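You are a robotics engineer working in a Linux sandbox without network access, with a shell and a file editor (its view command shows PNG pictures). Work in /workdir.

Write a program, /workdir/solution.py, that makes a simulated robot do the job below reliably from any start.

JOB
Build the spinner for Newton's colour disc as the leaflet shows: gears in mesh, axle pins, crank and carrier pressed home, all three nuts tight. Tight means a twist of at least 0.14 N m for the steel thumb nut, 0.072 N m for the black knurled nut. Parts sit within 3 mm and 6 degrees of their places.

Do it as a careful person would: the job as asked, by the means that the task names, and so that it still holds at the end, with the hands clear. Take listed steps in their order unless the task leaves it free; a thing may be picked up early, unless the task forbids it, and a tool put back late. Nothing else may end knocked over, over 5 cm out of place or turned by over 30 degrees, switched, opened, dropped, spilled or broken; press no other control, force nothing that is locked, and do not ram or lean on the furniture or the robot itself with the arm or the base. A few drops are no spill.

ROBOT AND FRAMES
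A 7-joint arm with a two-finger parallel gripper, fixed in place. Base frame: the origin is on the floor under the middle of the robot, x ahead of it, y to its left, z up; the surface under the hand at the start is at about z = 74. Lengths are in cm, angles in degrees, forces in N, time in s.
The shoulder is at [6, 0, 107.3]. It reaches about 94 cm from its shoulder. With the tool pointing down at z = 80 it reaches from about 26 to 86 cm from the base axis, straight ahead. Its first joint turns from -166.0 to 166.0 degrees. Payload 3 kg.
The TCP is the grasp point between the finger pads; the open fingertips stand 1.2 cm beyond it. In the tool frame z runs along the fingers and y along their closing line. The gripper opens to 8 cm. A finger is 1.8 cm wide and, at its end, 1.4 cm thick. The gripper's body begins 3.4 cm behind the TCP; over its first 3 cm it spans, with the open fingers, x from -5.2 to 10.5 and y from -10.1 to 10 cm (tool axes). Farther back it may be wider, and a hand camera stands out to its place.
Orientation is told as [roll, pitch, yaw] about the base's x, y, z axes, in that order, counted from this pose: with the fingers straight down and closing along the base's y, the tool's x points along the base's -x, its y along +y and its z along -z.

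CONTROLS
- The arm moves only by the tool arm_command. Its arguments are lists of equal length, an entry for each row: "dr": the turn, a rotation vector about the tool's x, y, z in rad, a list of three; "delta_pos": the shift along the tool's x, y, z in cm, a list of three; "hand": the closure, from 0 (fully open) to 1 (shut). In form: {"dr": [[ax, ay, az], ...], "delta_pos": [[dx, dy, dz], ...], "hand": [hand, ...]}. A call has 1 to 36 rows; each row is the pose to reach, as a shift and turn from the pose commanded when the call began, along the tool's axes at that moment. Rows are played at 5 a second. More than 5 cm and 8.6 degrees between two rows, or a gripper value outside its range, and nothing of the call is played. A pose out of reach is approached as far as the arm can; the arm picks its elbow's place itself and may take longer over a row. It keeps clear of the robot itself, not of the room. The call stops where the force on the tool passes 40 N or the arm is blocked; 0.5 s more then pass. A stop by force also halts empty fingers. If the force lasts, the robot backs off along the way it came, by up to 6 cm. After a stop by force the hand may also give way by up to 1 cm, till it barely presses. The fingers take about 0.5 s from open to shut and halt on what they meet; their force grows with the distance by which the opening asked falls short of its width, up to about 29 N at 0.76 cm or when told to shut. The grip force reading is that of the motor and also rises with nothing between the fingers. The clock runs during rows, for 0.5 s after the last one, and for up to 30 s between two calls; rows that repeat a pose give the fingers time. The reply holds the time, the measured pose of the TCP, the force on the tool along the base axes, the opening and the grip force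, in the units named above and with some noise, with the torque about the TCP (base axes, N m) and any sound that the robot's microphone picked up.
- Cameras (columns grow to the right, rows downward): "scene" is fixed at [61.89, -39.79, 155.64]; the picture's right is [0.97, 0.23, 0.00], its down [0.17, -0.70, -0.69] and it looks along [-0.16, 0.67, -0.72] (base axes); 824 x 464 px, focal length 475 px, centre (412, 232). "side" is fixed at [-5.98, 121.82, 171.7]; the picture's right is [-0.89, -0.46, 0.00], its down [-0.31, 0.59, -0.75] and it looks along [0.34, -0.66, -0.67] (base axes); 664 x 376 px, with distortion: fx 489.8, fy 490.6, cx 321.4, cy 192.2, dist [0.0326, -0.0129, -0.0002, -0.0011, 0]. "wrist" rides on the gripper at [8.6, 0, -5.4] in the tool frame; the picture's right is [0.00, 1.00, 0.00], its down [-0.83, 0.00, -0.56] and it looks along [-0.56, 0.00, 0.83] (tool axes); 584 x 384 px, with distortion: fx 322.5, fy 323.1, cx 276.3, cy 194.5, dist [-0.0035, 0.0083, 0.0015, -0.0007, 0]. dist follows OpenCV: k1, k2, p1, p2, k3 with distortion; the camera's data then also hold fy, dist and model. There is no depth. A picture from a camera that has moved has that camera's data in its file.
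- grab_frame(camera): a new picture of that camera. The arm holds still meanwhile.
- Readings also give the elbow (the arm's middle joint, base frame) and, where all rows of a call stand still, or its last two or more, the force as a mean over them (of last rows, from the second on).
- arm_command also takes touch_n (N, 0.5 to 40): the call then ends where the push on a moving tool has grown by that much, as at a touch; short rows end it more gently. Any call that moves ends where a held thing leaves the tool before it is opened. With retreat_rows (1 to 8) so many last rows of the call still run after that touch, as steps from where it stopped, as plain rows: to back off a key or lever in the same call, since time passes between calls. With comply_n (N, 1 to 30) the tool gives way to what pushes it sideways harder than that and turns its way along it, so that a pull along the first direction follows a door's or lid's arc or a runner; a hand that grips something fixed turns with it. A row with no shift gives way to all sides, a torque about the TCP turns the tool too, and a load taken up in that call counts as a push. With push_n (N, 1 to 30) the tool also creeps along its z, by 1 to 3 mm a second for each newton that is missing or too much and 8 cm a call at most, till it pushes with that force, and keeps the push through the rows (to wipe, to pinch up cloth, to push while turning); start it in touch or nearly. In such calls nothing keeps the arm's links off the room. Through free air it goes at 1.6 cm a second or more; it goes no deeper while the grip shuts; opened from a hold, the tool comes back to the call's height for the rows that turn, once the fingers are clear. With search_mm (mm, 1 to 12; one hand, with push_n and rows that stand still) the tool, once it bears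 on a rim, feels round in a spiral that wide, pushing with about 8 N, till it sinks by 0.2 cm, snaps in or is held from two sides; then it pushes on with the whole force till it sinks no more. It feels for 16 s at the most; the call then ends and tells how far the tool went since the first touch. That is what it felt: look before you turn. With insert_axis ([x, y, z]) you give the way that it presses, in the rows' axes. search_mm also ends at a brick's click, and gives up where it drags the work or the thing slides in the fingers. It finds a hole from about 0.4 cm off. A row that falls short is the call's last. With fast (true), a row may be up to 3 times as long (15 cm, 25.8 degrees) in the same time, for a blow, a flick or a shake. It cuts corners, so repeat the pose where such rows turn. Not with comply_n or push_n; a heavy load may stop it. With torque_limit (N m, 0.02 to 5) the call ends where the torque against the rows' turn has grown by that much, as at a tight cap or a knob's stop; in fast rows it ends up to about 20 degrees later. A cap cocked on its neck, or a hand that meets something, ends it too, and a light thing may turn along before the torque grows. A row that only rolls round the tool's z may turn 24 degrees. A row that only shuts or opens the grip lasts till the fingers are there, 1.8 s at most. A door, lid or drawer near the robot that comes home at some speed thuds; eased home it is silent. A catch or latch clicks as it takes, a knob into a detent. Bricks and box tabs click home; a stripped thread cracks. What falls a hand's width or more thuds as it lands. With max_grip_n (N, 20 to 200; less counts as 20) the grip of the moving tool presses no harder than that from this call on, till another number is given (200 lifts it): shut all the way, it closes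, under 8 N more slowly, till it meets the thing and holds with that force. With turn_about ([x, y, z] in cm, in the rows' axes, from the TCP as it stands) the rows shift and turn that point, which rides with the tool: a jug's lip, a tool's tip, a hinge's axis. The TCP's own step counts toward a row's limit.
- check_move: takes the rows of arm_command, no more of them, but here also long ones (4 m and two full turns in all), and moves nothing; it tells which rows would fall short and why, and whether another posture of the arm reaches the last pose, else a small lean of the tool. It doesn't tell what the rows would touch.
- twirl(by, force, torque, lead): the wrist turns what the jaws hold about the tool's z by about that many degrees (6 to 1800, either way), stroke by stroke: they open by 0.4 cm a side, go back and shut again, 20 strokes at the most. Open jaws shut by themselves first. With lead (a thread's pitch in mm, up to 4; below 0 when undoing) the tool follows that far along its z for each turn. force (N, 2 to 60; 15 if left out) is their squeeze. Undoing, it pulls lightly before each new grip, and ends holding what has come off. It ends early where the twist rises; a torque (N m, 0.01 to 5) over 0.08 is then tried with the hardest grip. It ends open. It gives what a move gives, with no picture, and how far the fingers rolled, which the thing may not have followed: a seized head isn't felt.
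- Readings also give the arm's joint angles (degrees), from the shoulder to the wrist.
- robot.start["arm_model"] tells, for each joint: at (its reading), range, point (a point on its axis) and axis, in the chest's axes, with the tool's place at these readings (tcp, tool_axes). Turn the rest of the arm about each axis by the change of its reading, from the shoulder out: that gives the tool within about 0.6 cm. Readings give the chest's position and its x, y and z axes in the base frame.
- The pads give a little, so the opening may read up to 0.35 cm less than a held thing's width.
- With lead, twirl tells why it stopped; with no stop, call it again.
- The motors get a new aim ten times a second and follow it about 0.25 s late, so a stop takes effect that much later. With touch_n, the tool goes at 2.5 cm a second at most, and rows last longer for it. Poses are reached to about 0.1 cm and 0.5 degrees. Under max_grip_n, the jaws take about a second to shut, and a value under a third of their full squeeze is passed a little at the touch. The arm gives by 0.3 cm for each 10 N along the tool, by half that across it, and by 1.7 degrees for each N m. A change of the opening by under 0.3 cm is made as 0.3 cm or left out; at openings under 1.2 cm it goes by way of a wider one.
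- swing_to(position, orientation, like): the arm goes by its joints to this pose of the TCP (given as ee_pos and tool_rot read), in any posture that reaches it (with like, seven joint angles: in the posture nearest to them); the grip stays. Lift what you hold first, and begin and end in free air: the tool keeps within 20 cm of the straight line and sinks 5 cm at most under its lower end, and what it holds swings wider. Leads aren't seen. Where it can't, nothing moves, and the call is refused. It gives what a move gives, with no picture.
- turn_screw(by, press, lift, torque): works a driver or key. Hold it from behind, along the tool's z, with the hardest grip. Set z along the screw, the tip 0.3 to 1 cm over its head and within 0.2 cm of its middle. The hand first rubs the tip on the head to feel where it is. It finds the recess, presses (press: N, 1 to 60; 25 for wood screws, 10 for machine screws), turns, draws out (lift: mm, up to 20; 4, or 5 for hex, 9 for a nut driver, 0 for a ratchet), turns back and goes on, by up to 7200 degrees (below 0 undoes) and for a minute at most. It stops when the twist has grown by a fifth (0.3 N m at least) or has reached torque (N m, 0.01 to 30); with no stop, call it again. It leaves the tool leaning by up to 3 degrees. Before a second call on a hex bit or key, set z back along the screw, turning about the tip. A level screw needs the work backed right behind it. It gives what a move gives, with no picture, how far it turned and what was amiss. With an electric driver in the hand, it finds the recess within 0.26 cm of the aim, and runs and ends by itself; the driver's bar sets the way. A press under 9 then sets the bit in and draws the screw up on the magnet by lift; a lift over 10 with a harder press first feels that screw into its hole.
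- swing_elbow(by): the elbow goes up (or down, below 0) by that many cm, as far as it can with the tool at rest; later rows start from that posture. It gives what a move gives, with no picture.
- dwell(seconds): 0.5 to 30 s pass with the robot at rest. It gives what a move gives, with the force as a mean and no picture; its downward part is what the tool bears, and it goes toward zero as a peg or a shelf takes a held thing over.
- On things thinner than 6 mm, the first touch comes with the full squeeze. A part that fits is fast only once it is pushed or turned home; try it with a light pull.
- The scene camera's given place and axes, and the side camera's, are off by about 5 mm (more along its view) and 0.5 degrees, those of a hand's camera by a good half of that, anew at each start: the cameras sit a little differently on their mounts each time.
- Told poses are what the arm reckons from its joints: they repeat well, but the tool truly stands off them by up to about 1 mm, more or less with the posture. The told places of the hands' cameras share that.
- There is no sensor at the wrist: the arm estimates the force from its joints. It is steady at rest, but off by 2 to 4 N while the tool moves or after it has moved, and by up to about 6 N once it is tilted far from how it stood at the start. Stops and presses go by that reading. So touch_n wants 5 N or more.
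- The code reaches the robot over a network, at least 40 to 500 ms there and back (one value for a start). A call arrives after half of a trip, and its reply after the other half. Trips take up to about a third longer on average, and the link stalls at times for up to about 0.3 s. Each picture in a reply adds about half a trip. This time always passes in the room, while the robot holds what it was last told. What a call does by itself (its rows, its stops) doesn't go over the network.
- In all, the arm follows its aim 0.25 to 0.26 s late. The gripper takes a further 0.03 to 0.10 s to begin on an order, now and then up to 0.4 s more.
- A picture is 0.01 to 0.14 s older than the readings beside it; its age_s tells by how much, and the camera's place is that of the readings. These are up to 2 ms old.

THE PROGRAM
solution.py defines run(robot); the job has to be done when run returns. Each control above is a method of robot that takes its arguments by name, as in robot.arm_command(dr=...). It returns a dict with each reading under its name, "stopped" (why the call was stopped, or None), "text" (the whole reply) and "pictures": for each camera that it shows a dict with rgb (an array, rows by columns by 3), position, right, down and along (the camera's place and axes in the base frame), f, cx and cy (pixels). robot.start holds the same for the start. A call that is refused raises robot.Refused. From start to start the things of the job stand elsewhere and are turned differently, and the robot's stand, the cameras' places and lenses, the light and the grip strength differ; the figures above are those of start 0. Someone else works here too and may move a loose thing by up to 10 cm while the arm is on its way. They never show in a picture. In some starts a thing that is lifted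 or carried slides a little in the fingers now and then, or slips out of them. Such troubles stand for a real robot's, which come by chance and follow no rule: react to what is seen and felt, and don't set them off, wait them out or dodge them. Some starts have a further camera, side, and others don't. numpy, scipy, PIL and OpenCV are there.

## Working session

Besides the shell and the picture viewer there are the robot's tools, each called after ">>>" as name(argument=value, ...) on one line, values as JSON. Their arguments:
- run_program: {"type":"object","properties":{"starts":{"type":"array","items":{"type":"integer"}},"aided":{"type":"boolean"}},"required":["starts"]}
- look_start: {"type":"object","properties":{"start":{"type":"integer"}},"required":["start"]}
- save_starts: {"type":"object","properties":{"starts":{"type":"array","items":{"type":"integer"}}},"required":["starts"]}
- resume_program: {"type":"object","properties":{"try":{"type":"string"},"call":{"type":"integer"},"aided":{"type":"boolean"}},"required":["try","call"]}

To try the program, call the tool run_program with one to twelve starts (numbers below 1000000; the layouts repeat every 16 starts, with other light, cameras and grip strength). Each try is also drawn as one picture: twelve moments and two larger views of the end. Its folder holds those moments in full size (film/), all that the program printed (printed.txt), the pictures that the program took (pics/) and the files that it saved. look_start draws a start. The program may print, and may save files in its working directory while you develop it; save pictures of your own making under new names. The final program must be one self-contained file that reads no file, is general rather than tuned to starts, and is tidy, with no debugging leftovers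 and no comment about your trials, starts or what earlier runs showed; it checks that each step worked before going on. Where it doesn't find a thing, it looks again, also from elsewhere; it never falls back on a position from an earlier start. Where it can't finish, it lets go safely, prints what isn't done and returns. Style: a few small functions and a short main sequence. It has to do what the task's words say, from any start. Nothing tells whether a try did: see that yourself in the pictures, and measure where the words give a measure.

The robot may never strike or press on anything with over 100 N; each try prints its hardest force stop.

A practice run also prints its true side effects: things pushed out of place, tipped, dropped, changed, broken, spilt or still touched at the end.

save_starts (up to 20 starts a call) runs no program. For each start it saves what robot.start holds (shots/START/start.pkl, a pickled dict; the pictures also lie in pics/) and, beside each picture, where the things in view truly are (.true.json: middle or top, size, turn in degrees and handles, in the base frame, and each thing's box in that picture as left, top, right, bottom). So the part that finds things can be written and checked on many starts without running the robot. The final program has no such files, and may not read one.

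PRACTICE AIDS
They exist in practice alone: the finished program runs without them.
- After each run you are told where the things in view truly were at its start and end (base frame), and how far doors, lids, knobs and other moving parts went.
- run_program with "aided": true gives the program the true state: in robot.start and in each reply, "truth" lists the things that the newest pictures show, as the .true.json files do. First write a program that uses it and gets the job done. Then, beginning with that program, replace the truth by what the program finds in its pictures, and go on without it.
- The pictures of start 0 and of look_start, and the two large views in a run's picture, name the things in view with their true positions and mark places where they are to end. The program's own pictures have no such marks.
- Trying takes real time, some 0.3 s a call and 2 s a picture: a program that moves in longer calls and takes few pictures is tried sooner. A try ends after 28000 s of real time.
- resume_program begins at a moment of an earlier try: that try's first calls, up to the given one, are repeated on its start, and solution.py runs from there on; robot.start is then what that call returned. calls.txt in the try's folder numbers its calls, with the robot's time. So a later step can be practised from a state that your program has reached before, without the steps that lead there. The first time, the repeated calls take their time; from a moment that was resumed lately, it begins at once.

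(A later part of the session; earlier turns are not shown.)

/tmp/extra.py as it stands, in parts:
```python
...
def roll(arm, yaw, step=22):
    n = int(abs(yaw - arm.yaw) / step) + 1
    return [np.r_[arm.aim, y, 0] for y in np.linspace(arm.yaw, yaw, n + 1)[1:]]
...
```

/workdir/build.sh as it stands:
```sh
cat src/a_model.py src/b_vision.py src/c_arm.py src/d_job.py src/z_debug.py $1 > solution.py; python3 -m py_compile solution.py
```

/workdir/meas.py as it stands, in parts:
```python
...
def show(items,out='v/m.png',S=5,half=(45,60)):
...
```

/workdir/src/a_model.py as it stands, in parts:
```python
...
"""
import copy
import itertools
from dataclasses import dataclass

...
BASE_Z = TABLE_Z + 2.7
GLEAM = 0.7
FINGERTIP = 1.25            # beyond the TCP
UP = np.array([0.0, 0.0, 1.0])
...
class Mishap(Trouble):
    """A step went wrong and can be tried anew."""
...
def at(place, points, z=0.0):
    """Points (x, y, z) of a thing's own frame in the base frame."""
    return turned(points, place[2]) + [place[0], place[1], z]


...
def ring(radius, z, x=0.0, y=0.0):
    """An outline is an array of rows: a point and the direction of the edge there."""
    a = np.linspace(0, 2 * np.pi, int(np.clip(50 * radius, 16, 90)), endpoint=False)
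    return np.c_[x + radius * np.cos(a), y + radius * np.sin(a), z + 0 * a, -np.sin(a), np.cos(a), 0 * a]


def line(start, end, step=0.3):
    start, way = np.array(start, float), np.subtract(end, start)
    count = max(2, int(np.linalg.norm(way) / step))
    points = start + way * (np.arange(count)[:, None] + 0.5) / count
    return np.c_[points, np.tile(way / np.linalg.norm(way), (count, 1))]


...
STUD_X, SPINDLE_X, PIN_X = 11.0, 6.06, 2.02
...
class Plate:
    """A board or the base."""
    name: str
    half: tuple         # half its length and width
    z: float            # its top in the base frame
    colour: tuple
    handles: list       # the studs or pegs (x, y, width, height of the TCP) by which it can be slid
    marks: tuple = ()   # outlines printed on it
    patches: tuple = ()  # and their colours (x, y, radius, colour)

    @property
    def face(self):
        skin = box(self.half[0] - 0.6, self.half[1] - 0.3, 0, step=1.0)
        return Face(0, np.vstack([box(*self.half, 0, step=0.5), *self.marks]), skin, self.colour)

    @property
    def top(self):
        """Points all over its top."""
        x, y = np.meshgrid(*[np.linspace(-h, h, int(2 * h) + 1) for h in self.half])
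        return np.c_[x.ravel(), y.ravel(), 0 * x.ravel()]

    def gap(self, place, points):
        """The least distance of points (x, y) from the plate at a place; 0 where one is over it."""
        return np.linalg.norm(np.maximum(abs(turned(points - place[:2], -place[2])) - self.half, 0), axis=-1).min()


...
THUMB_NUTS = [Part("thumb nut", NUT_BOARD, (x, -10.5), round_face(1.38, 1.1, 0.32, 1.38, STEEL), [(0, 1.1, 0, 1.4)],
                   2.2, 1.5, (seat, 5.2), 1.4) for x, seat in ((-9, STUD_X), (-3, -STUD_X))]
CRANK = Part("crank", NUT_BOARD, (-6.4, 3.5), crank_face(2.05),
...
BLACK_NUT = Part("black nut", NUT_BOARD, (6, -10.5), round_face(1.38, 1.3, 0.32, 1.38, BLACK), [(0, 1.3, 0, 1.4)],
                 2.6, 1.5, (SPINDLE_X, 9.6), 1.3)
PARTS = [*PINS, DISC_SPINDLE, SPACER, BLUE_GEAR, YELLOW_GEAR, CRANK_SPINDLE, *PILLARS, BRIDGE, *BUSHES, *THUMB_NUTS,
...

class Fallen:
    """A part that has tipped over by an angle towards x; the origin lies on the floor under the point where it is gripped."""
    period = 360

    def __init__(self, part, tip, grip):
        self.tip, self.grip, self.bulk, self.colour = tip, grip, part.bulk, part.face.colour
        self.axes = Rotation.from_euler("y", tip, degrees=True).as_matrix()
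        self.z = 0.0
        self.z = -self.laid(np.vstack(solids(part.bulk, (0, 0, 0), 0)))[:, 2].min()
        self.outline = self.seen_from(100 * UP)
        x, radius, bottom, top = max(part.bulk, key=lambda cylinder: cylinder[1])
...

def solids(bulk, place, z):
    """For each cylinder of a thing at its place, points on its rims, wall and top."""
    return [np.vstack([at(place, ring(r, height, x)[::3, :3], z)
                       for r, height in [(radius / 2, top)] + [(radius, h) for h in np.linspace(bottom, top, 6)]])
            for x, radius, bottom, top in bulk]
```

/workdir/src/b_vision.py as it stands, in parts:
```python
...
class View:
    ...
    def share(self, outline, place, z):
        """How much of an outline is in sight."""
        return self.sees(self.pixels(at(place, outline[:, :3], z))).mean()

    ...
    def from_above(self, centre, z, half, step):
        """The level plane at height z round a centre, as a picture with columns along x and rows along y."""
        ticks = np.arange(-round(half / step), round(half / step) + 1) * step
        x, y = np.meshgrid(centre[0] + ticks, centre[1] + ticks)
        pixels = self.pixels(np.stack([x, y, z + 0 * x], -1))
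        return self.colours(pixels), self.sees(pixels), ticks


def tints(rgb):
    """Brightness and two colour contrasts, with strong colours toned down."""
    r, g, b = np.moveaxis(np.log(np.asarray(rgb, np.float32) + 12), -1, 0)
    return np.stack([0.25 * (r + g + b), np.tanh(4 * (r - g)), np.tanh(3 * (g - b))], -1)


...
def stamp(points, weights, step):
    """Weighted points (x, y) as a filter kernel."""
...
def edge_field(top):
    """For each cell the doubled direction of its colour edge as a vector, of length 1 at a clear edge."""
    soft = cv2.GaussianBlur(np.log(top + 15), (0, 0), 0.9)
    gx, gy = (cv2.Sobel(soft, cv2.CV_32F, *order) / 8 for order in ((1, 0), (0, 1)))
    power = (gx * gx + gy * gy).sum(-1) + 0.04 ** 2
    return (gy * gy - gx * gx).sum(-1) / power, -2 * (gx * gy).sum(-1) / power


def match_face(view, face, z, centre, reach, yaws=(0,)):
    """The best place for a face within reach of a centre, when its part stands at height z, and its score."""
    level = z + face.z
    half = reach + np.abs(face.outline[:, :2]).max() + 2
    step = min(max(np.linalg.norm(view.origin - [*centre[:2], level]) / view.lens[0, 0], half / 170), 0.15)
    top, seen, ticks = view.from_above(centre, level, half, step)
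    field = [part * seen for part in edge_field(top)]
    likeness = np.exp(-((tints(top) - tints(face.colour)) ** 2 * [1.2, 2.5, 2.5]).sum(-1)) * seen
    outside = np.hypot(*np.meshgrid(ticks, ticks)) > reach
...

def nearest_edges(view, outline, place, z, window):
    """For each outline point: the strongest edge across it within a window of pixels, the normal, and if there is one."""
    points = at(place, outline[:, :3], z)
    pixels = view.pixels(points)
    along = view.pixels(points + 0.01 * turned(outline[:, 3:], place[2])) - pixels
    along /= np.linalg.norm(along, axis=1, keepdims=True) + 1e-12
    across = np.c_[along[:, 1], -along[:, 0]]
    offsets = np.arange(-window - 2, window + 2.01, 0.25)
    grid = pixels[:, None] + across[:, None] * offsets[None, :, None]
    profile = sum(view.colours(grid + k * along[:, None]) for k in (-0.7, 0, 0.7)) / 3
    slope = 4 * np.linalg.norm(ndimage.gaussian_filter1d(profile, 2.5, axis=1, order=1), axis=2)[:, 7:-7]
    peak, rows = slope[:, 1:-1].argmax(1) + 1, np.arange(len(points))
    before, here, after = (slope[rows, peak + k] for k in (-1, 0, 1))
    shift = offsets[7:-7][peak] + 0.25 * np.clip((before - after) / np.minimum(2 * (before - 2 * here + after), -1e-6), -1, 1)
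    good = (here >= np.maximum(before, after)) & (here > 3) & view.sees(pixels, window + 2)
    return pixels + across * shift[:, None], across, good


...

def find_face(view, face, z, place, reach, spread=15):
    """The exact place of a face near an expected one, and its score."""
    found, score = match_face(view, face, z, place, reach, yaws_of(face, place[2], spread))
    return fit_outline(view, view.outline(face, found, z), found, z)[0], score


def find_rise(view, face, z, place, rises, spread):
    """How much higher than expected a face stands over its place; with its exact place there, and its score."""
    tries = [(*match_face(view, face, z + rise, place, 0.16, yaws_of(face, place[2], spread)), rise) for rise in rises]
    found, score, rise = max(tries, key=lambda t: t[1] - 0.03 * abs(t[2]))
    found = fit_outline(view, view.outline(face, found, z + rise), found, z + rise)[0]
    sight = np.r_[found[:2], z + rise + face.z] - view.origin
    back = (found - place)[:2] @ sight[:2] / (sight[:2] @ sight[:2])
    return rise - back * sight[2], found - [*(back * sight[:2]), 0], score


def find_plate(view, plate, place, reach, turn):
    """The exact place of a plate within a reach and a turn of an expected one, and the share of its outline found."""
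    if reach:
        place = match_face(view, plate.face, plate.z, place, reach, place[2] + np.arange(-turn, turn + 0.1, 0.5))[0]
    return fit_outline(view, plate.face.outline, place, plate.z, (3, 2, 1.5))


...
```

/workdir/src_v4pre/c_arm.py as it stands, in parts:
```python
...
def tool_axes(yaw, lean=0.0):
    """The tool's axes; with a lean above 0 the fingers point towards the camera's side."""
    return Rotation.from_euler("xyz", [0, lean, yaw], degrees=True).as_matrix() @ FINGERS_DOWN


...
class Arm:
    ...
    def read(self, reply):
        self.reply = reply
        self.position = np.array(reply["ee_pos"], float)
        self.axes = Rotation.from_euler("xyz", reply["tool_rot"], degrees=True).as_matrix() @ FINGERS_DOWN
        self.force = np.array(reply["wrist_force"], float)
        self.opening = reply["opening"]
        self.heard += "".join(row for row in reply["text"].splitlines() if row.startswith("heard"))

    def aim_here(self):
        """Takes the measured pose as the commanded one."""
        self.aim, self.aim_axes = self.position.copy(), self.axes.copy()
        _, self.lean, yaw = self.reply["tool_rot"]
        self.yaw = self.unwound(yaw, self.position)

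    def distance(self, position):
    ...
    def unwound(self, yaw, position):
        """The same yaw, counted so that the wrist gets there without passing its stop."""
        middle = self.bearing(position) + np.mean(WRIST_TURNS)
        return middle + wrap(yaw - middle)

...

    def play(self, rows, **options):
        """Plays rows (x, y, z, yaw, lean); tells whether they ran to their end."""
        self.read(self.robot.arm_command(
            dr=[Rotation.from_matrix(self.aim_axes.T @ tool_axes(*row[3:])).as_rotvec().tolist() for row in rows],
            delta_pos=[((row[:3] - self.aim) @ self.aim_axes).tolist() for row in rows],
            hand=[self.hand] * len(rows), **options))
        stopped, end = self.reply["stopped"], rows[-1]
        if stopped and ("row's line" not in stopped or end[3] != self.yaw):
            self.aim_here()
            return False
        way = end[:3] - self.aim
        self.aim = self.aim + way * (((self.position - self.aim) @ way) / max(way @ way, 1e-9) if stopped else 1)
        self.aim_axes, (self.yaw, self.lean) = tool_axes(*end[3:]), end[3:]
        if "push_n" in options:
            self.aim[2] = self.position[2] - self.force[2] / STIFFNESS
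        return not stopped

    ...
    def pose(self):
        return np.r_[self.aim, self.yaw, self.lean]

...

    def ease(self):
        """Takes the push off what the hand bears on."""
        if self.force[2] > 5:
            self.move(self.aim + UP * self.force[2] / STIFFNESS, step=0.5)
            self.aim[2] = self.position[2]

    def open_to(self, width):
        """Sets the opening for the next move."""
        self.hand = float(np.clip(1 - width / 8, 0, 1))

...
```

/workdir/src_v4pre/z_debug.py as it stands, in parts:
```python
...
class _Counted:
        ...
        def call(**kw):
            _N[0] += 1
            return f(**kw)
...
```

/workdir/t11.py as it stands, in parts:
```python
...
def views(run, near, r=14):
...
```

View /workdir/v/m.png

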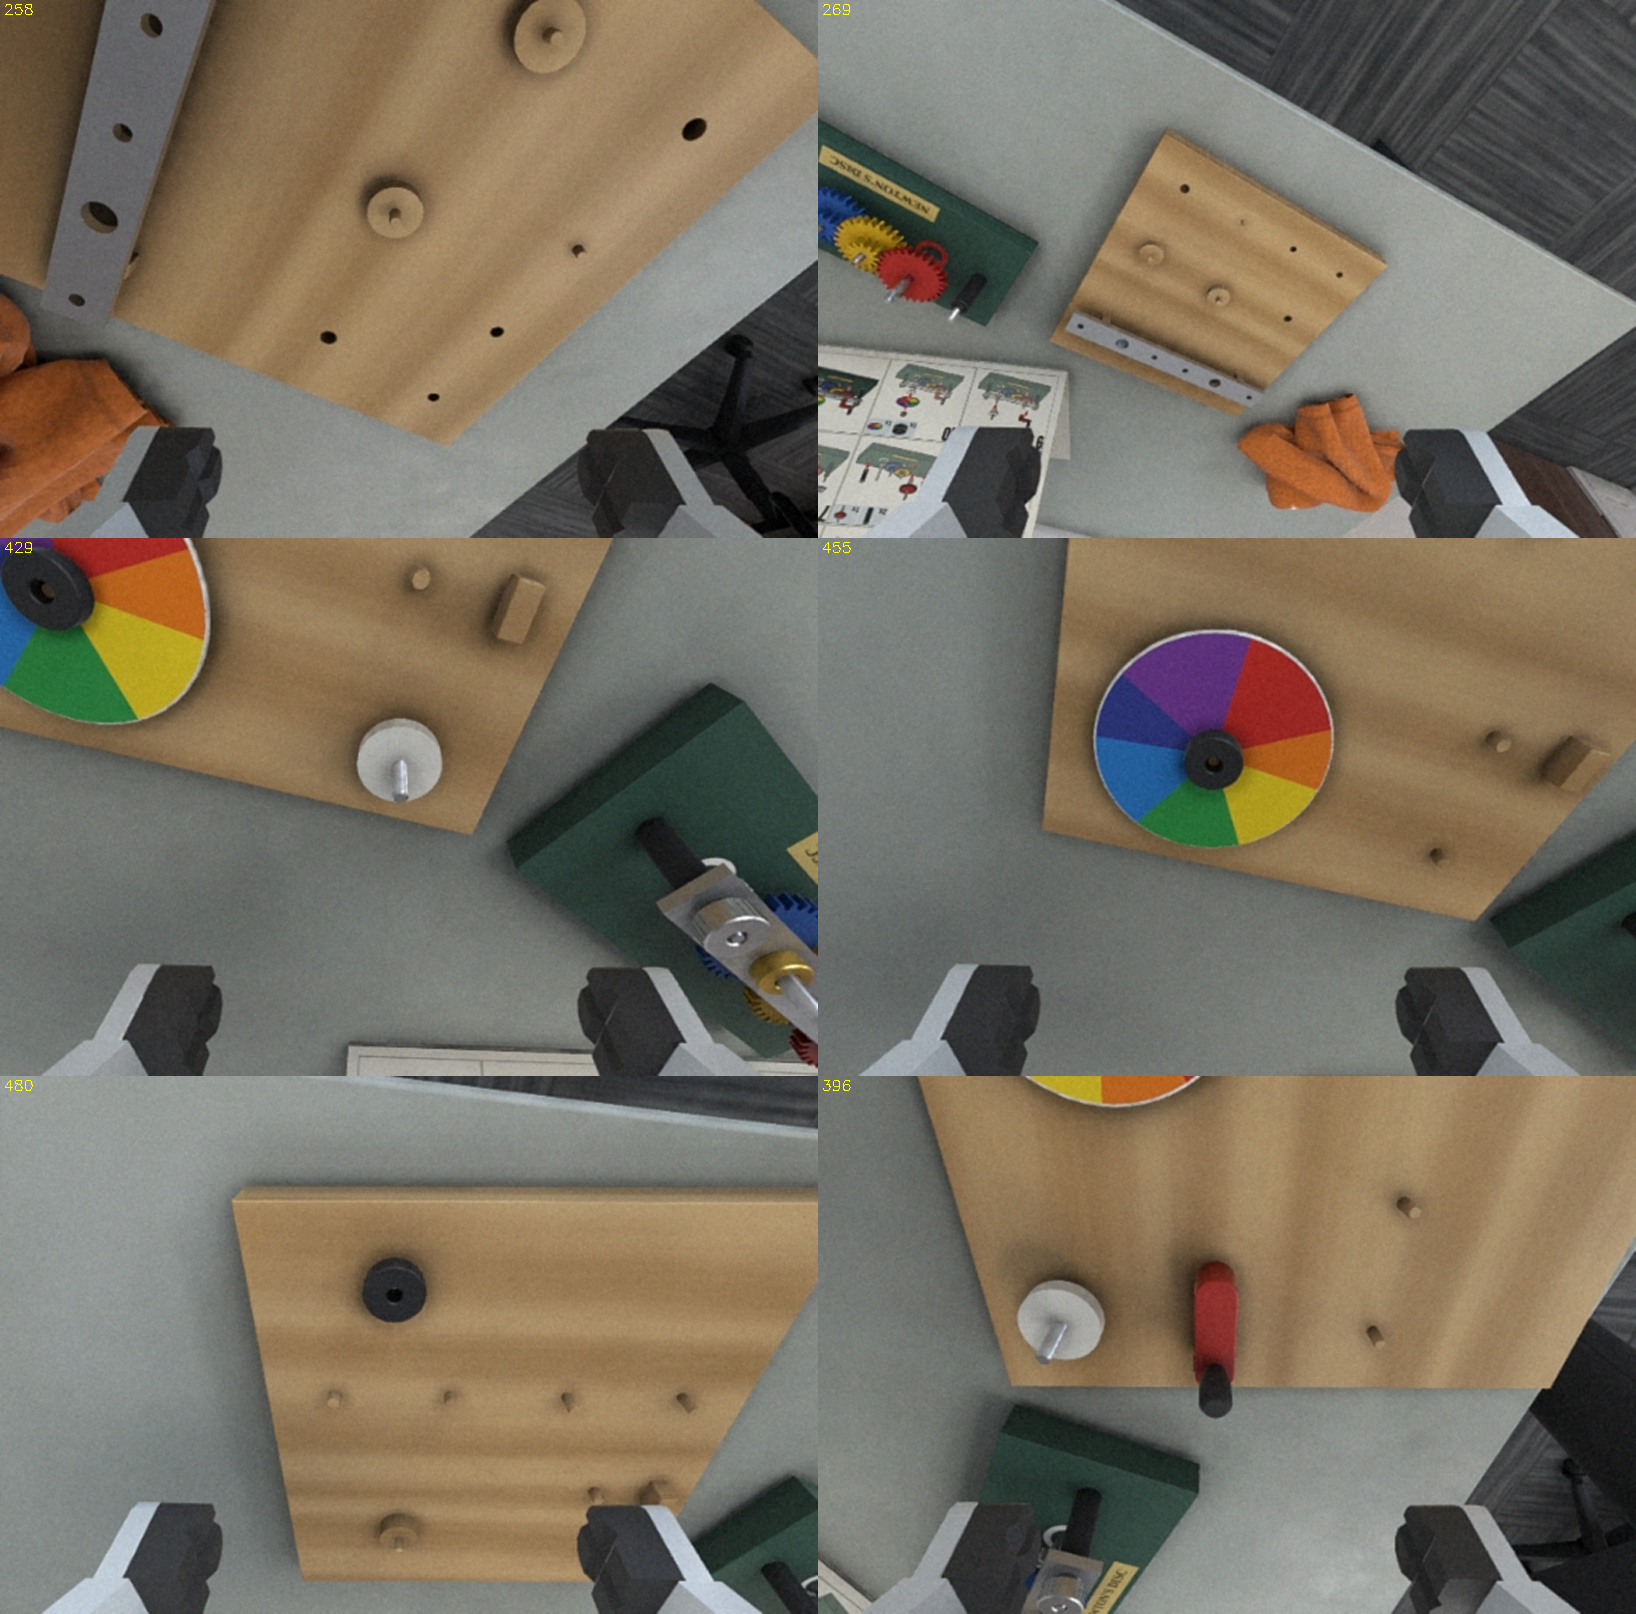

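```bash
cd /workdir && grep -h "press " runs/016_*/log.txt | cut -c1-110 | tail -40; grep -h "search \[" runs/01[56]_*/log.txt | sed 's/.*stop [0-9]*://; s/^ *search.*t=[0-9.]* //' | cut -c1-150 | sed 's/went: \[[^]]*\]//' | sort | uniq -c | sort -rn | head; grep -h "twirl \[" runs/01[0-6]_*/log.txt | sed 's/.*strokes: [0-9]*//' | sort | uniq -c
```

```text
  press 15 [0.08 0.04 0.38] [-4.  -7.1 14.3] #42 t=80.5 
  press 25 [ 0.05  0.04 -0.01] [-6.3 -4.7 24.3] #43 t=82.5 heard: snap
  press 15 [0.05 0.1  0.13] [-3.6 -2.7 11.2] #64 t=114.3 
  press 25 [ 0.02  0.09 -0.01] [-8.2 -5.8 25.8] #65 t=116.5 heard: snap
  press 15 [0.07 0.09 0.2 ] [-0.6 -2.5 14.8] #342 t=735.9 
  press 25 [0.09 0.14 0.14] [-1.5 -4.4 26.4] #343 t=737.9 
  press 30 [0.11 0.16 0.13] [-2.6 -3.2 29.9] #344 t=739.9 
  press 30 [0.1  0.17 0.13] [-0.2 -1.6 30. ] #345 t=741.9 
  press 30 [0.12 0.14 0.13] [ 0.2 -0.5 29.3] #346 t=743.9 
  press 30 [0.13 0.14 0.13] [-0.6 -0.8 31.9] #347 t=745.9 
  press 15 [-0.09 -0.03 -0.03] [-5.7 -4.7 11.6] #50 t=95.2 heard: snap
  press 15 [-0.25 -0.14  0.38] [-1.7 -3.1 13.4] #76 t=139.1 
  press 25 [-0.23 -0.12 -0.06] [-3.5 -6.  24.2] #77 t=141.1 heard: snap
  press 15 [0.09 0.09 0.11] [-3.7 -2.4 14.6] #374 t=901.0 
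  press 25 [0.15 0.16 0.1 ] [-3.8 -3.3 26.5] #375 t=903.1 
  press 30 [0.14 0.18 0.06] [-2.9 -2.2 31.5] #376 t=905.2 
  press 30 [0.07 0.14 0.08] [-1.7 -2.3 32.8] #377 t=907.3 
  press 30 [0.05 0.12 0.07] [-0.9 -1.  29.3] #378 t=909.4 
  press 30 [0.06 0.12 0.07] [-0.7 -0.2 31.7] #379 t=911.5 
  press 15 [0.07 0.02 0.38] [-6.7 -3.3 13.8] #66 t=124.6 
  press 25 [ 0.04  0.02 -0.06] [-7.8 -2.3 24.3] #67 t=126.6 heard: snap
  press 15 [0.08 0.01 0.35] [-3.7 -1.4 14.4] #91 t=160.7 
  press 25 [ 0.05  0.02 -0.05] [-6.5 -1.2 23.4] #92 t=162.6 heard: snap
  press 15 [ 0.05  0.06 -0.47] [-1.9 -0.2 14.9] #398 t=934.1 
  press 25 [ 0.05  0.05 -0.59] [-5.4  0.6 24.5] #399 t=936.1 heard: snap
  press 15 [ 0.02 -0.03  0.  ] [-5.7 -4.3 11.7] #37 t=78.7 heard: snap
  press 15 [ 0.04 -0.02  0.39] [-6.6 -5.  14.1] #61 t=115.0 
  press 25 [ 0.02 -0.02 -0.04] [-7.8 -7.4 25. ] #62 t=117.1 heard: snap
  press 15 [-0.01  0.14  0.19] [-5.1 -3.4 15.7] #366 t=918.1 
  press 25 [0.01 0.17 0.15] [-5.3 -3.3 24.5] #367 t=920.2 
  press 30 [-0.01  0.24  0.09] [-6.6 -4.7 29.7] #368 t=922.2 
  press 30 [-0.03  0.21  0.09] [-5.3 -2.1 29.8] #369 t=924.2 
  press 30 [-0.05  0.2   0.09] [-3.2 -1.9 30. ] #370 t=926.2 
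  press 30 [-0.06  0.19  0.08] [-2.7 -1.8 29.9] #371 t=928.2 
  press 15 [ 0.14  0.11 -0.75] [-3.  -2.5 15.9] #396 t=961.2 
  press 25 [ 0.13  0.13 -0.83] [-3.5 -2.6 24.7] #397 t=963.2 heard: snap
     53  it sank and bears again, or is held from two sides [meas]
     14 
     21 
      3  | stopped: the grip shut on nothing
      8  | stopped: the twist at the wrist rose to the torque asked for
```

```bash
cd /workdir && python3 - <<'EOF'
p='src/a_model.py'; s=open(p).read()
s=s.replace('GLEAM = 0.7\n','')
s=s.replace('''    @property
    def overlap(self):
        """How far it can slide down in the fingers before it drops."""
        return max(top for x, _, _, top in self.bulk if abs(x) < 1) - self.grip_z + FINGERTIP
''','''    @property
    def bottom(self):
        return self.bulk[0][2]

    @property
    def top(self):
        return max(top for x, _, _, top in self.bulk if abs(x) < 1)

    @functools.cached_property
    def poses(self):
        """The ways in which it can rest on a floor: each a face, and how high the face's origin is then."""
        grip, *tips = FALLS.get(self.name, [0])
        return [(self.face, -self.bottom)] + [(Fallen(self, tip, grip), 0.0) for tip in tips]
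''')
s=s.replace('import copy\n','import copy\nimport functools\n')
s=s.replace("2.2, 1.5, (seat, 5.2), 1.4)","2.2, 1.65, (seat, 5.2), 1.4)").replace("2.6, 1.5, (SPINDLE_X, 9.6), 1.3)","2.6, 1.65, (SPINDLE_X, 9.6), 1.4)")
i=s.index('\n\nclass Fallen:'); j=s.index('def solids(')
s=s[:i]+'''# where along its axis a fallen part is gripped, and the angles by which it can lie tipped over
FALLS = {"axle pin": (2.6, 92), "disc spindle": (3.6, 100), "crank spindle": (5.6, 62), "spacer": (0.8, 90), "pillar": (3.1, 90),
         "bush": (1.1, 90, 54), "thumb nut": (1.1, 90), "carrier": (3.55, 63), "black nut": (1.1, 90)}


class Fallen:
    """The face of a part that has tipped over towards x; its origin is on the floor, under the point where it is gripped."""
    period = 360

    def __init__(self, part, tip, grip):
        self.tip, self.grip, self.bulk, self.colour = tip, grip, part.bulk, part.face.colour
        self.axes = Rotation.from_euler("y", tip, degrees=True).as_matrix()
        self.z = -((np.vstack(solids(part.bulk, (0, 0, 0), -grip))) @ self.axes[2]).min()
        self.outline = self.seen_from(100 * UP)
        _, radius, bottom, top = max(part.bulk, key=lambda cylinder: cylinder[1])
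        wall = np.vstack([ring(0.9 * radius, z)[:, :3] for z in np.linspace(bottom, top, 5)[1:-1]])
        self.skin = self.laid(wall[wall[:, 0] < 0])
        self.gaps = self.laid(np.vstack([line((0, y, end + 0.4 * way), (0, y, end + 2.4 * way), 0.2)
                                         for y in (-0.25, 0.25) for end, way in ((part.bottom, -1), (part.top, 1))]))

    def laid(self, rows):
        """Points or outline rows of the upright part, in this pose."""
        points = (rows[..., :3] - self.grip * UP) @ self.axes.T + self.z * UP
        return np.c_[points, rows[:, 3:] @ self.axes.T] if rows.shape[-1] > 3 else points

    def seen_from(self, eye):
        """The walls and rims that an eye sees; on a shaft it is the edges of the gleam that show."""
        sight = (eye - self.z * UP) @ self.axes
        sight /= np.linalg.norm(sight)
        across = np.cross(UP, sight) / np.linalg.norm(sight[:2])
        rows = []
        for _, radius, bottom, top in self.bulk:
            aside = across * radius * (0.6 if radius < 0.5 else 1)
            rows += [line(bottom * UP + side * aside, top * UP + side * aside, 0.15) for side in (-1, 1)]
            for rim, facing in ((ring(radius, bottom), sight[2] < 0), (ring(radius, top), sight[2] > 0)):
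                rows.append(rim[facing | (rim[:, :2] @ sight[:2] > 0)][::2])
        rows = np.vstack(rows)
        x, y, z = np.moveaxis(rows[:, None, :3] + np.linspace(0.1, 6, 30)[:, None] * sight, -1, 0)
        hidden = [(np.hypot(x, y) < radius) & (bottom < z) & (z < top) for _, radius, bottom, top in self.bulk if radius > 0.5]
        return self.laid(rows[~np.any(hidden, axis=(0, 2))])


'''+s[j:]
open(p,'w').write(s)

p='src/b_vision.py'; s=open(p).read()
i=s.index('def match_face('); j=s.index('def nearest_edges(')
s=s[:i]+'''def face_scores(view, face, z, centre, half, step, yaws, near):
    """For each turn, how well a face matches in each cell round a centre, when its part stands at height z.

    Where the face is known to be near the centre, what is hidden of it there does not count against it."""
    level = z + face.z
    top, seen, _ = view.from_above(centre, level, half, step)
    field = [part * seen for part in edge_field(top)]
    likeness = np.exp(-((tints(top) - tints(face.colour)) ** 2 * [1.2, 2.5, 2.5]).sum(-1)) * seen

    def flat(points, yaw):
        """Where points of the face appear in the level plane, from its centre."""
        rays = at((*centre[:2], yaw), points, z) - view.origin
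        return (view.origin + rays * (level - view.origin[2]) / rays[:, 2:])[:, :2] - centre[:2]

    def along(outline, yaw):
        """For each cell, how well edges run along an outline that is centred there."""
        points = flat(outline[:, :3], yaw)
        dx, dy = (flat(outline[:, :3] + 0.01 * outline[:, 3:], yaw) - points).T
        return sum(cv2.filter2D(f, -1, stamp(points, w(2 * np.arctan2(dy, dx)), step)) for f, w in zip(field, (np.cos, np.sin)))

    def score(yaw):
        outline = view.outline(face, (*centre[:2], yaw), z)
        edges = along(outline, yaw) - (0 if face.gaps is None else np.maximum(along(face.gaps, yaw), 0))
        colour = cv2.filter2D(likeness.astype(np.float32), -1, stamp(flat(face.skin[:, :3], yaw), 1.0, step))
        in_sight = [max(view.share(points, (*centre[:2], yaw), z), 0.4) if near else 1 for points in (outline, face.skin)]
        return edges / in_sight[0] * np.sqrt(np.clip(colour / in_sight[1], 0, 1))
    return np.array([score(yaw) for yaw in yaws], np.float32)


def match_face(views, face, z, centre, reach, yaws):
    """The place within reach of a centre at which a face matches best in some views, and its score."""
    half = reach + np.abs(face.outline[:, :2]).max() + 2
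    pixel = np.linalg.norm(views[0].origin - [*centre[:2], z + face.z]) / views[0].lens[0, 0]
    step = min(max(pixel, half / 170), 0.15)
    scores = sum(face_scores(view, face, z, centre, half, step, yaws, reach < 5) for view in views) / len(views)
    ticks = (np.arange(scores.shape[1]) - scores.shape[1] // 2) * step
    scores[:, np.hypot(*np.meshgrid(ticks, ticks)) > reach] = -1
    turn, row, column = np.unravel_index(scores.argmax(), scores.shape)
    return np.array([centre[0] + ticks[column], centre[1] + ticks[row], yaws[turn]]), float(scores[turn, row, column])


'''+s[j:]
s=s.replace("match_face(view, face, z, place, reach, yaws_of","match_face([view], face, z, place, reach, yaws_of")
s=s.replace("match_face(view, face, z + rise","match_face([view], face, z + rise").replace("match_face(view, plate.face","match_face([view], plate.face")
s=s.replace('''def find_face(view''','''def all_yaws(face):
    return np.arange(0, face.period or 1, 6 if face.period > 30 else 3)


def find_face(view''')
open(p,'w').write(s)

p='src/c_arm.py'; s=open(p).read()
s=s.replace('''        _, self.lean, yaw = self.reply["tool_rot"]
        self.yaw = self.unwound(yaw, self.position)
''','''        _, lean, yaw = self.reply["tool_rot"]
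        self.yaw, self.lean = self.unwound(yaw, self.position), lean if abs(lean) > 3 else 0.0
''')
s=s.replace('''    def play(self, rows, **options):
        """Plays rows (x, y, z, yaw, lean); tells whether they ran to their end."""
        self.read(self.robot.arm_command(
            dr=[Rotation.from_matrix(self.aim_axes.T @ tool_axes(*row[3:])).as_rotvec().tolist() for row in rows],
            delta_pos=[((row[:3] - self.aim) @ self.aim_axes).tolist() for row in rows],
            hand=[self.hand] * len(rows), **options))
''','''    def call(self, control, **arguments):
        try:
            self.read(control(**arguments))
        except self.robot.Refused as refusal:
            raise Mishap(f"a move was refused: {refusal}") from None

    def play(self, rows, **options):
        """Plays rows (x, y, z, yaw, lean); tells whether they ran to their end."""
        self.call(self.robot.arm_command,
                  dr=[Rotation.from_matrix(self.aim_axes.T @ tool_axes(*row[3:])).as_rotvec().tolist() for row in rows],
                  delta_pos=[((row[:3] - self.aim) @ self.aim_axes).tolist() for row in rows],
                  hand=[self.hand] * len(rows), **options)
''')
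s=s.replace('''    def ease(self):''','''    def roll(self, angle, step=22, **options):
        """Rolls the upright hand on the spot; tells whether it got round without a stop."""
        calls = int(abs(angle) / 160) + 1
        count = int(abs(angle) / calls / step) + 1
        turns = np.outer(np.arange(1, count + 1), [0, 0, 0, angle / calls / count, 0])
        return all(self.play(self.pose + turns, **options) for _ in range(calls))

    def twirl(self, **options):
        """Lets the wrist screw on what the fingers hold; gives why it stopped."""
        self.call(self.robot.twirl, **options)
        self.aim_here()
        self.open_to(self.opening)
        return self.reply["stopped"] or ""

    def ease(self):''')
open(p,'w').write(s)
EOF
```

```text
(no output)
```

```bash
cd /workdir && for r in 011_start4 012_start4 016_start19 016_start23 016_start25; do echo "## $r"; awk '/^== crank #/{f=1} /^== carrier/{f=0} f' runs/$r/log.txt | cut -c1-150 | head -16; done; echo; grep -B1 -A1 "search \[" runs/01[56]_*/log.txt | grep -v "sank" | grep -A1 -B1 "search \[" | cut -c1-190 | head -50
```

```text
## 011_start4
== crank #416 t=916.5
crank seen [ 72.33  23.77 303.69] [0.17 0.61 3.69] 0.83 yaw 480 lean 0
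  grip 1.73 [-0.6 -1.  -0.6] hold(0.01,2.04,-180.0)
  base [50.58 39.53 27.19] [-0.02  0.01 -0.09] 0.23 0.34
  in hand [ 0.06 -0.06] slide 0.0 turn -0.85 score 0.73 open 1.73
  lower [0.07 0.03 0.19] [ 0.4 -1.5  1.8] #432 t=940.9 stop 11: touch
  press [0.16 0.1  0.11] [-3.6 -5.8 28.1] #433 t=943.9 heard: snap
  drift [-0.23 -0.09 -0.13] [ 0.14 -0.27  0.02]
  base [50.59 39.52 27.19] [ 0.   -0.02 -0.01] 0.23 0.35
  seated [ 0.04 -0.02] 0.83
## 012_start4
## 016_start19
== crank #325 t=709.8
    nut board [ 0.02  0.   -0.06] 0.92 of 0.45
  crank seen [ 0.58 -0.49 -0.88] 0.81 yaw 116
  grip 1.68 [-0.7 -2.5 -0.4] hold([-0.02 -0.01],2.01,-180.0)
  in hand [-0.    0.01] rise -1.21 turn -0.01 score 0.54 open 1.68
    base [-0.05 -0.07  0.1 ] 0.96 of 0.34
  lower [0.02 0.05 0.21] [-0.1 -2.5  0.2] #341 t=733.9 stop 10: touch
  press 15 [0.07 0.09 0.2 ] [-0.6 -2.5 14.8] #342 t=735.9 
  press 25 [0.09 0.14 0.14] [-1.5 -4.4 26.4] #343 t=737.9 
  press 30 [0.11 0.16 0.13] [-2.6 -3.2 29.9] #344 t=739.9 
  press 30 [0.1  0.17 0.13] [-0.2 -1.6 30. ] #345 t=741.9 
  press 30 [0.12 0.14 0.13] [ 0.2 -0.5 29.3] #346 t=743.9 
  press 30 [0.13 0.14 0.13] [-0.6 -0.8 31.9] #347 t=745.9 
    base [ 0.    0.01 -0.04] 0.99 of 0.40
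  seated [-0.   -0.15] rise 1.71 score 0.51 False
  MISHAP the part is not in its seat [43.47 37.58 95.11] 8.0 #352 t=751.1 
## 016_start23
== crank #362 t=876.2
    nut board [ 0.07 -0.02 -0.05] 0.81 of 0.45
  crank seen [ 0.78 -0.27 -0.11] 0.84 yaw 129
  grip 1.68 [-0.7 -0.5  0.3] hold([ 0.03 -0.01],2.03,-180.0)
  in hand [0.   0.06] rise -1.25 turn 0.11 score 0.58 open 1.68
    base [ 0.01 -0.    0.07] 0.93 of 0.27
  lower [-0.04  0.04  0.1 ] [ 0.  -0.8 -0.2] #373 t=898.9 stop 10: touch
  press 15 [0.09 0.09 0.11] [-3.7 -2.4 14.6] #374 t=901.0 
  press 25 [0.15 0.16 0.1 ] [-3.8 -3.3 26.5] #375 t=903.1 
  press 30 [0.14 0.18 0.06] [-2.9 -2.2 31.5] #376 t=905.2 
  press 30 [0.07 0.14 0.08] [-1.7 -2.3 32.8] #377 t=907.3 
  press 30 [0.05 0.12 0.07] [-0.9 -1.  29.3] #378 t=909.4 
  press 30 [0.06 0.12 0.07] [-0.7 -0.2 31.7] #379 t=911.5 
    base [-0.    0.03 -0.01] 0.93 of 0.26
  seated [-0.01 -0.29] rise 0.27 score 0.03 False
  MISHAP the part is not in its seat [36.13 36.7  95.2 ] 7.99 #384 t=916.7 
## 016_start25
== crank #378 t=905.1
    nut board [-0.02 -0.02 -0.04] 0.81 of 0.45
  crank seen [ 0.02  0.04 -0.8 ] 0.88 yaw 116
  grip 1.73 [ 0.5  0.1 -0.5] hold([0.01 0.03],1.94,-180.0)
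  in hand [0.   0.03] rise -0.58 turn -1.19 score 0.55 open 1.73
    base [-0.05 -0.07  0.  ] 0.99 of 0.35
  lower [-0.04  0.01 -0.43] [-0.2 -0.4  2.3] #397 t=932.1 
  press 15 [ 0.05  0.06 -0.47] [-1.9 -0.2 14.9] #398 t=934.1 
  press 25 [ 0.05  0.05 -0.59] [-5.4  0.6 24.5] #399 t=936.1 heard: snap
    base [-0.01 -0.01  0.02] 1.00 of 0.39
  seated [-0.    0.11] rise 1.90 score 0.61 True
  MISHAP the part is not in its seat [61.28 29.4  93.59] 7.99 #404 t=941.0 
== crank #407 t=945.0
  crank seen [0.65 0.65 1.63] 0.68 yaw 24
  MISS 0.0 #413 t=952.6 
  MISHAP the fingers missed their hold [61.87 30.13 86.8 ] 0.0 #413 t=952.6 

runs/015_start30/log.txt-  lower [0.01 0.01 3.01] [0.7 0.3 0.2] #243 t=395.9 stop 5: touch
runs/015_start30/log.txt:  search [0.1 0.6 7.2] #244 t=413.2 went: [0.15, 0.19, 0.01]
runs/015_start30/log.txt-  lower [0.26 0.29 3.  ] [1.4 0.4 1.2] #245 t=414.5 stop 3: touch
--
runs/015_start30/log.txt-  lower [0.28 0.31 3.  ] [0.9 0.7 1.7] #247 t=420.0 stop 4: touch
runs/015_start30/log.txt:  search [-1.4  0.1  6.2] #248 t=437.3 went: [0.2, 0.23, 0.01]
runs/015_start30/log.txt-  lower [0.52 0.47 3.  ] [ 0.8  0.6 -0.9] #249 t=438.5 stop 3: touch
--
runs/015_start30/log.txt-  lower [0.09 0.07 3.01] [1.  0.5 1.1] #262 t=458.8 stop 4: touch
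runs/015_start30/log.txt:  search [0.9 0.7 5.9] #263 t=476.1 went: [0.13, 0.14, 0.0]
runs/015_start30/log.txt-  lower [0.26 0.28 3.  ] [ 1.9  1.  -0.1] #264 t=477.3 stop 3: touch
--
runs/015_start30/log.txt-  lower [0.33 0.25 2.99] [2.2 0.7 1. ] #266 t=482.7 stop 3: touch
runs/015_start30/log.txt:  search [ 0.6 -0.4  7.6] #267 t=500.1 went: [0.13, 0.2, 0.0]
runs/015_start30/log.txt-  lower [0.49 0.42 2.98] [ 0.6 -0.9 -0.6] #268 t=501.5 stop 4: touch
--
runs/015_start30/log.txt-  lower [0.07 0.04 3.03] [ 1.   0.2 -0.6] #281 t=522.0 stop 5: touch
runs/015_start30/log.txt:  search [2.  1.3 7.9] #282 t=539.4 went: [-0.11, 0.18, 0.01]
runs/015_start30/log.txt-  lower [-0.1   0.26  3.02] [ 2.   0.  -0.8] #283 t=540.7 stop 3: touch
--
runs/015_start30/log.txt-  lower [-0.19  0.24  3.05] [0.6 1.4 1. ] #285 t=546.0 stop 3: touch
runs/015_start30/log.txt:  search [ 1.7 -0.2  8.7] #286 t=563.3 went: [-0.1, 0.26, 0.02]
runs/015_start30/log.txt-  lower [-0.36  0.51  3.05] [1.5 0.6 0.6] #287 t=564.7 stop 3: touch
--
runs/015_start30/log.txt-  lower [0.11 0.13 2.97] [ 0.7  0.5 -0.1] #300 t=585.4 stop 4: touch
runs/015_start30/log.txt:  search [1.  0.  5.6] #301 t=602.7 went: [-0.17, 0.14, 0.01]
runs/015_start30/log.txt-  lower [-0.1   0.24  2.97] [1.4 0.1 0.2] #302 t=603.9 stop 3: touch
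--
runs/015_start30/log.txt-  lower [-0.18  0.22  2.97] [ 1.2  1.  -0.4] #304 t=609.4 stop 3: touch
runs/015_start30/log.txt:  search [1.7 0.9 5.5] #305 t=626.5 went: [-0.17, 0.11, 0.01]
runs/015_start30/log.txt-  lower [-0.35  0.4   2.99] [1.1 0.5 1.3] #306 t=627.9 stop 3: touch
--
runs/015_start30/log.txt-  lower [0.04 0.08 2.98] [0.5 0.6 0.1] #319 t=648.7 stop 5: touch
runs/015_start30/log.txt:  search [ 3.2 -0.6  7.9] #320 t=666.0 went: [-0.15, 0.17, 0.01]
runs/015_start30/log.txt-  lower [-0.13  0.34  2.98] [0.9 0.3 1.9] #321 t=667.4 stop 3: touch
--
runs/015_start30/log.txt-  lower [-0.18  0.36  2.99] [0.6 0.  2.1] #323 t=672.8 stop 3: touch
runs/015_start30/log.txt:  search [ 2.6 -0.1  8. ] #324 t=690.1 went: [-0.15, 0.2, 0.01]
runs/015_start30/log.txt-  lower [-0.36  0.51  2.99] [2.1 1.8 2.2] #325 t=691.5 stop 3: touch
--
runs/016_start23/log.txt-  lower [-0.01  0.13  2.94] [-1.2 -1.   2.5] #163 t=287.6 stop 8: touch
runs/016_start23/log.txt:  search [-2.4 -0.8  8.5] #164 t=304.8 went: [0.14, 0.17, 0.01]
runs/016_start23/log.txt-  lower [0.13 0.37 2.93] [ 0.3 -1.   0. ] #165 t=306.0 stop 3: touch
runs/016_start23/log.txt:  search [-0.1 -0.7  7.2] #166 t=323.4 went: [0.18, 0.18, 0.0]
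runs/016_start23/log.txt-  lower [0.42 0.5  2.86] [-0.1  0.3 -0.7] #167 t=324.7 stop 3: touch
runs/016_start23/log.txt:  search [-0.2 -1.4  7.5] #168 t=342.0 went: [0.11, 0.18, 0.0]
runs/016_start23/log.txt-  lower [0.55 0.69 2.83] [ 0.1  0.1 -0.9] #169 t=343.3 stop 3: touch
runs/016_start23/log.txt:  search [-2.1 -0.8  7. ] #170 t=360.6 went: [0.14, 0.19, -0.01]
runs/016_start23/log.txt-  lower [0.73 0.87 2.83] [-2.  -0.1  0.8] #171 t=361.8 stop 3: touch
```

```bash
cd /workdir && awk '/^== blue gear/{f=1} /^== crank spindle/{f=0} f' runs/016_start23/log.txt | cut -c1-170 | head -50
```

```text
== blue gear #121 t=219.7
  mate [-0.02 -0.05] -3.64 0.72
    gear board [-0.03  0.03 -0.02] 0.93 of 0.75
  blue gear seen [-0.03 -0.05  0.03] 0.59 yaw 30
  grip 2.62 [-0.4 -0.4  0.5] hold([-0.02 -0.02],2.91,-150.0)
  in hand [-0.    0.04] rise -0.90 turn 1.33 score 0.25 open 2.62
    base [0.01 0.02 0.01] 1.00 of 0.45
  lower [-0.05 -0.03 -0.03] [-0.6 -1.6  1.4] #141 t=252.8 stop 24: touch
    base [-0.   -0.02 -0.01] 0.94 of 0.63
  seated [0.   0.01] rise -0.09 score 0.59 True
== yellow gear #145 t=256.9
  mate [0.06 0.01] -2.11 0.46
    gear board [ 0.05 -0.02  0.1 ] 0.81 of 0.45
  yellow gear seen [-0.07 -0.01 -0.05] 0.68 yaw 54
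  grip 2.62 [0.3 0.1 1.4] hold([-0.05 -0.02],2.96,-180.0)
  in hand [-0.    0.02] rise 0.09 turn -0.24 score 0.25 open 2.62
    base [-0.    0.02 -0.02] 1.00 of 0.59
  lower [-0.01  0.13  2.94] [-1.2 -1.   2.5] #163 t=287.6 stop 8: touch
  search [-2.4 -0.8  8.5] #164 t=304.8 went: [0.14, 0.17, 0.01]
  lower [0.13 0.37 2.93] [ 0.3 -1.   0. ] #165 t=306.0 stop 3: touch
  search [-0.1 -0.7  7.2] #166 t=323.4 went: [0.18, 0.18, 0.0]
  lower [0.42 0.5  2.86] [-0.1  0.3 -0.7] #167 t=324.7 stop 3: touch
  search [-0.2 -1.4  7.5] #168 t=342.0 went: [0.11, 0.18, 0.0]
  lower [0.55 0.69 2.83] [ 0.1  0.1 -0.9] #169 t=343.3 stop 3: touch
  search [-2.1 -0.8  7. ] #170 t=360.6 went: [0.14, 0.19, -0.01]
  lower [0.73 0.87 2.83] [-2.  -0.1  0.8] #171 t=361.8 stop 3: touch
  MISHAP the part does not enter [40.86 38.94 83.89] 2.62 #171 t=361.8 stop 3: touch
== yellow gear #172 t=364.7
  in hand [-0.    0.07] rise -0.53 turn 1.71 score 0.25 open 2.62
    base [ 0.   -0.01 -0.02] 1.00 of 0.58
  lower [-0.03  0.03 -0.04] [-1.5 -0.8  2.3] #182 t=379.2 stop 20: touch
    base [-0.01 -0.    0.03] 0.99 of 0.65
  seated [-0.    0.04] rise 0.12 score 0.68 True
```

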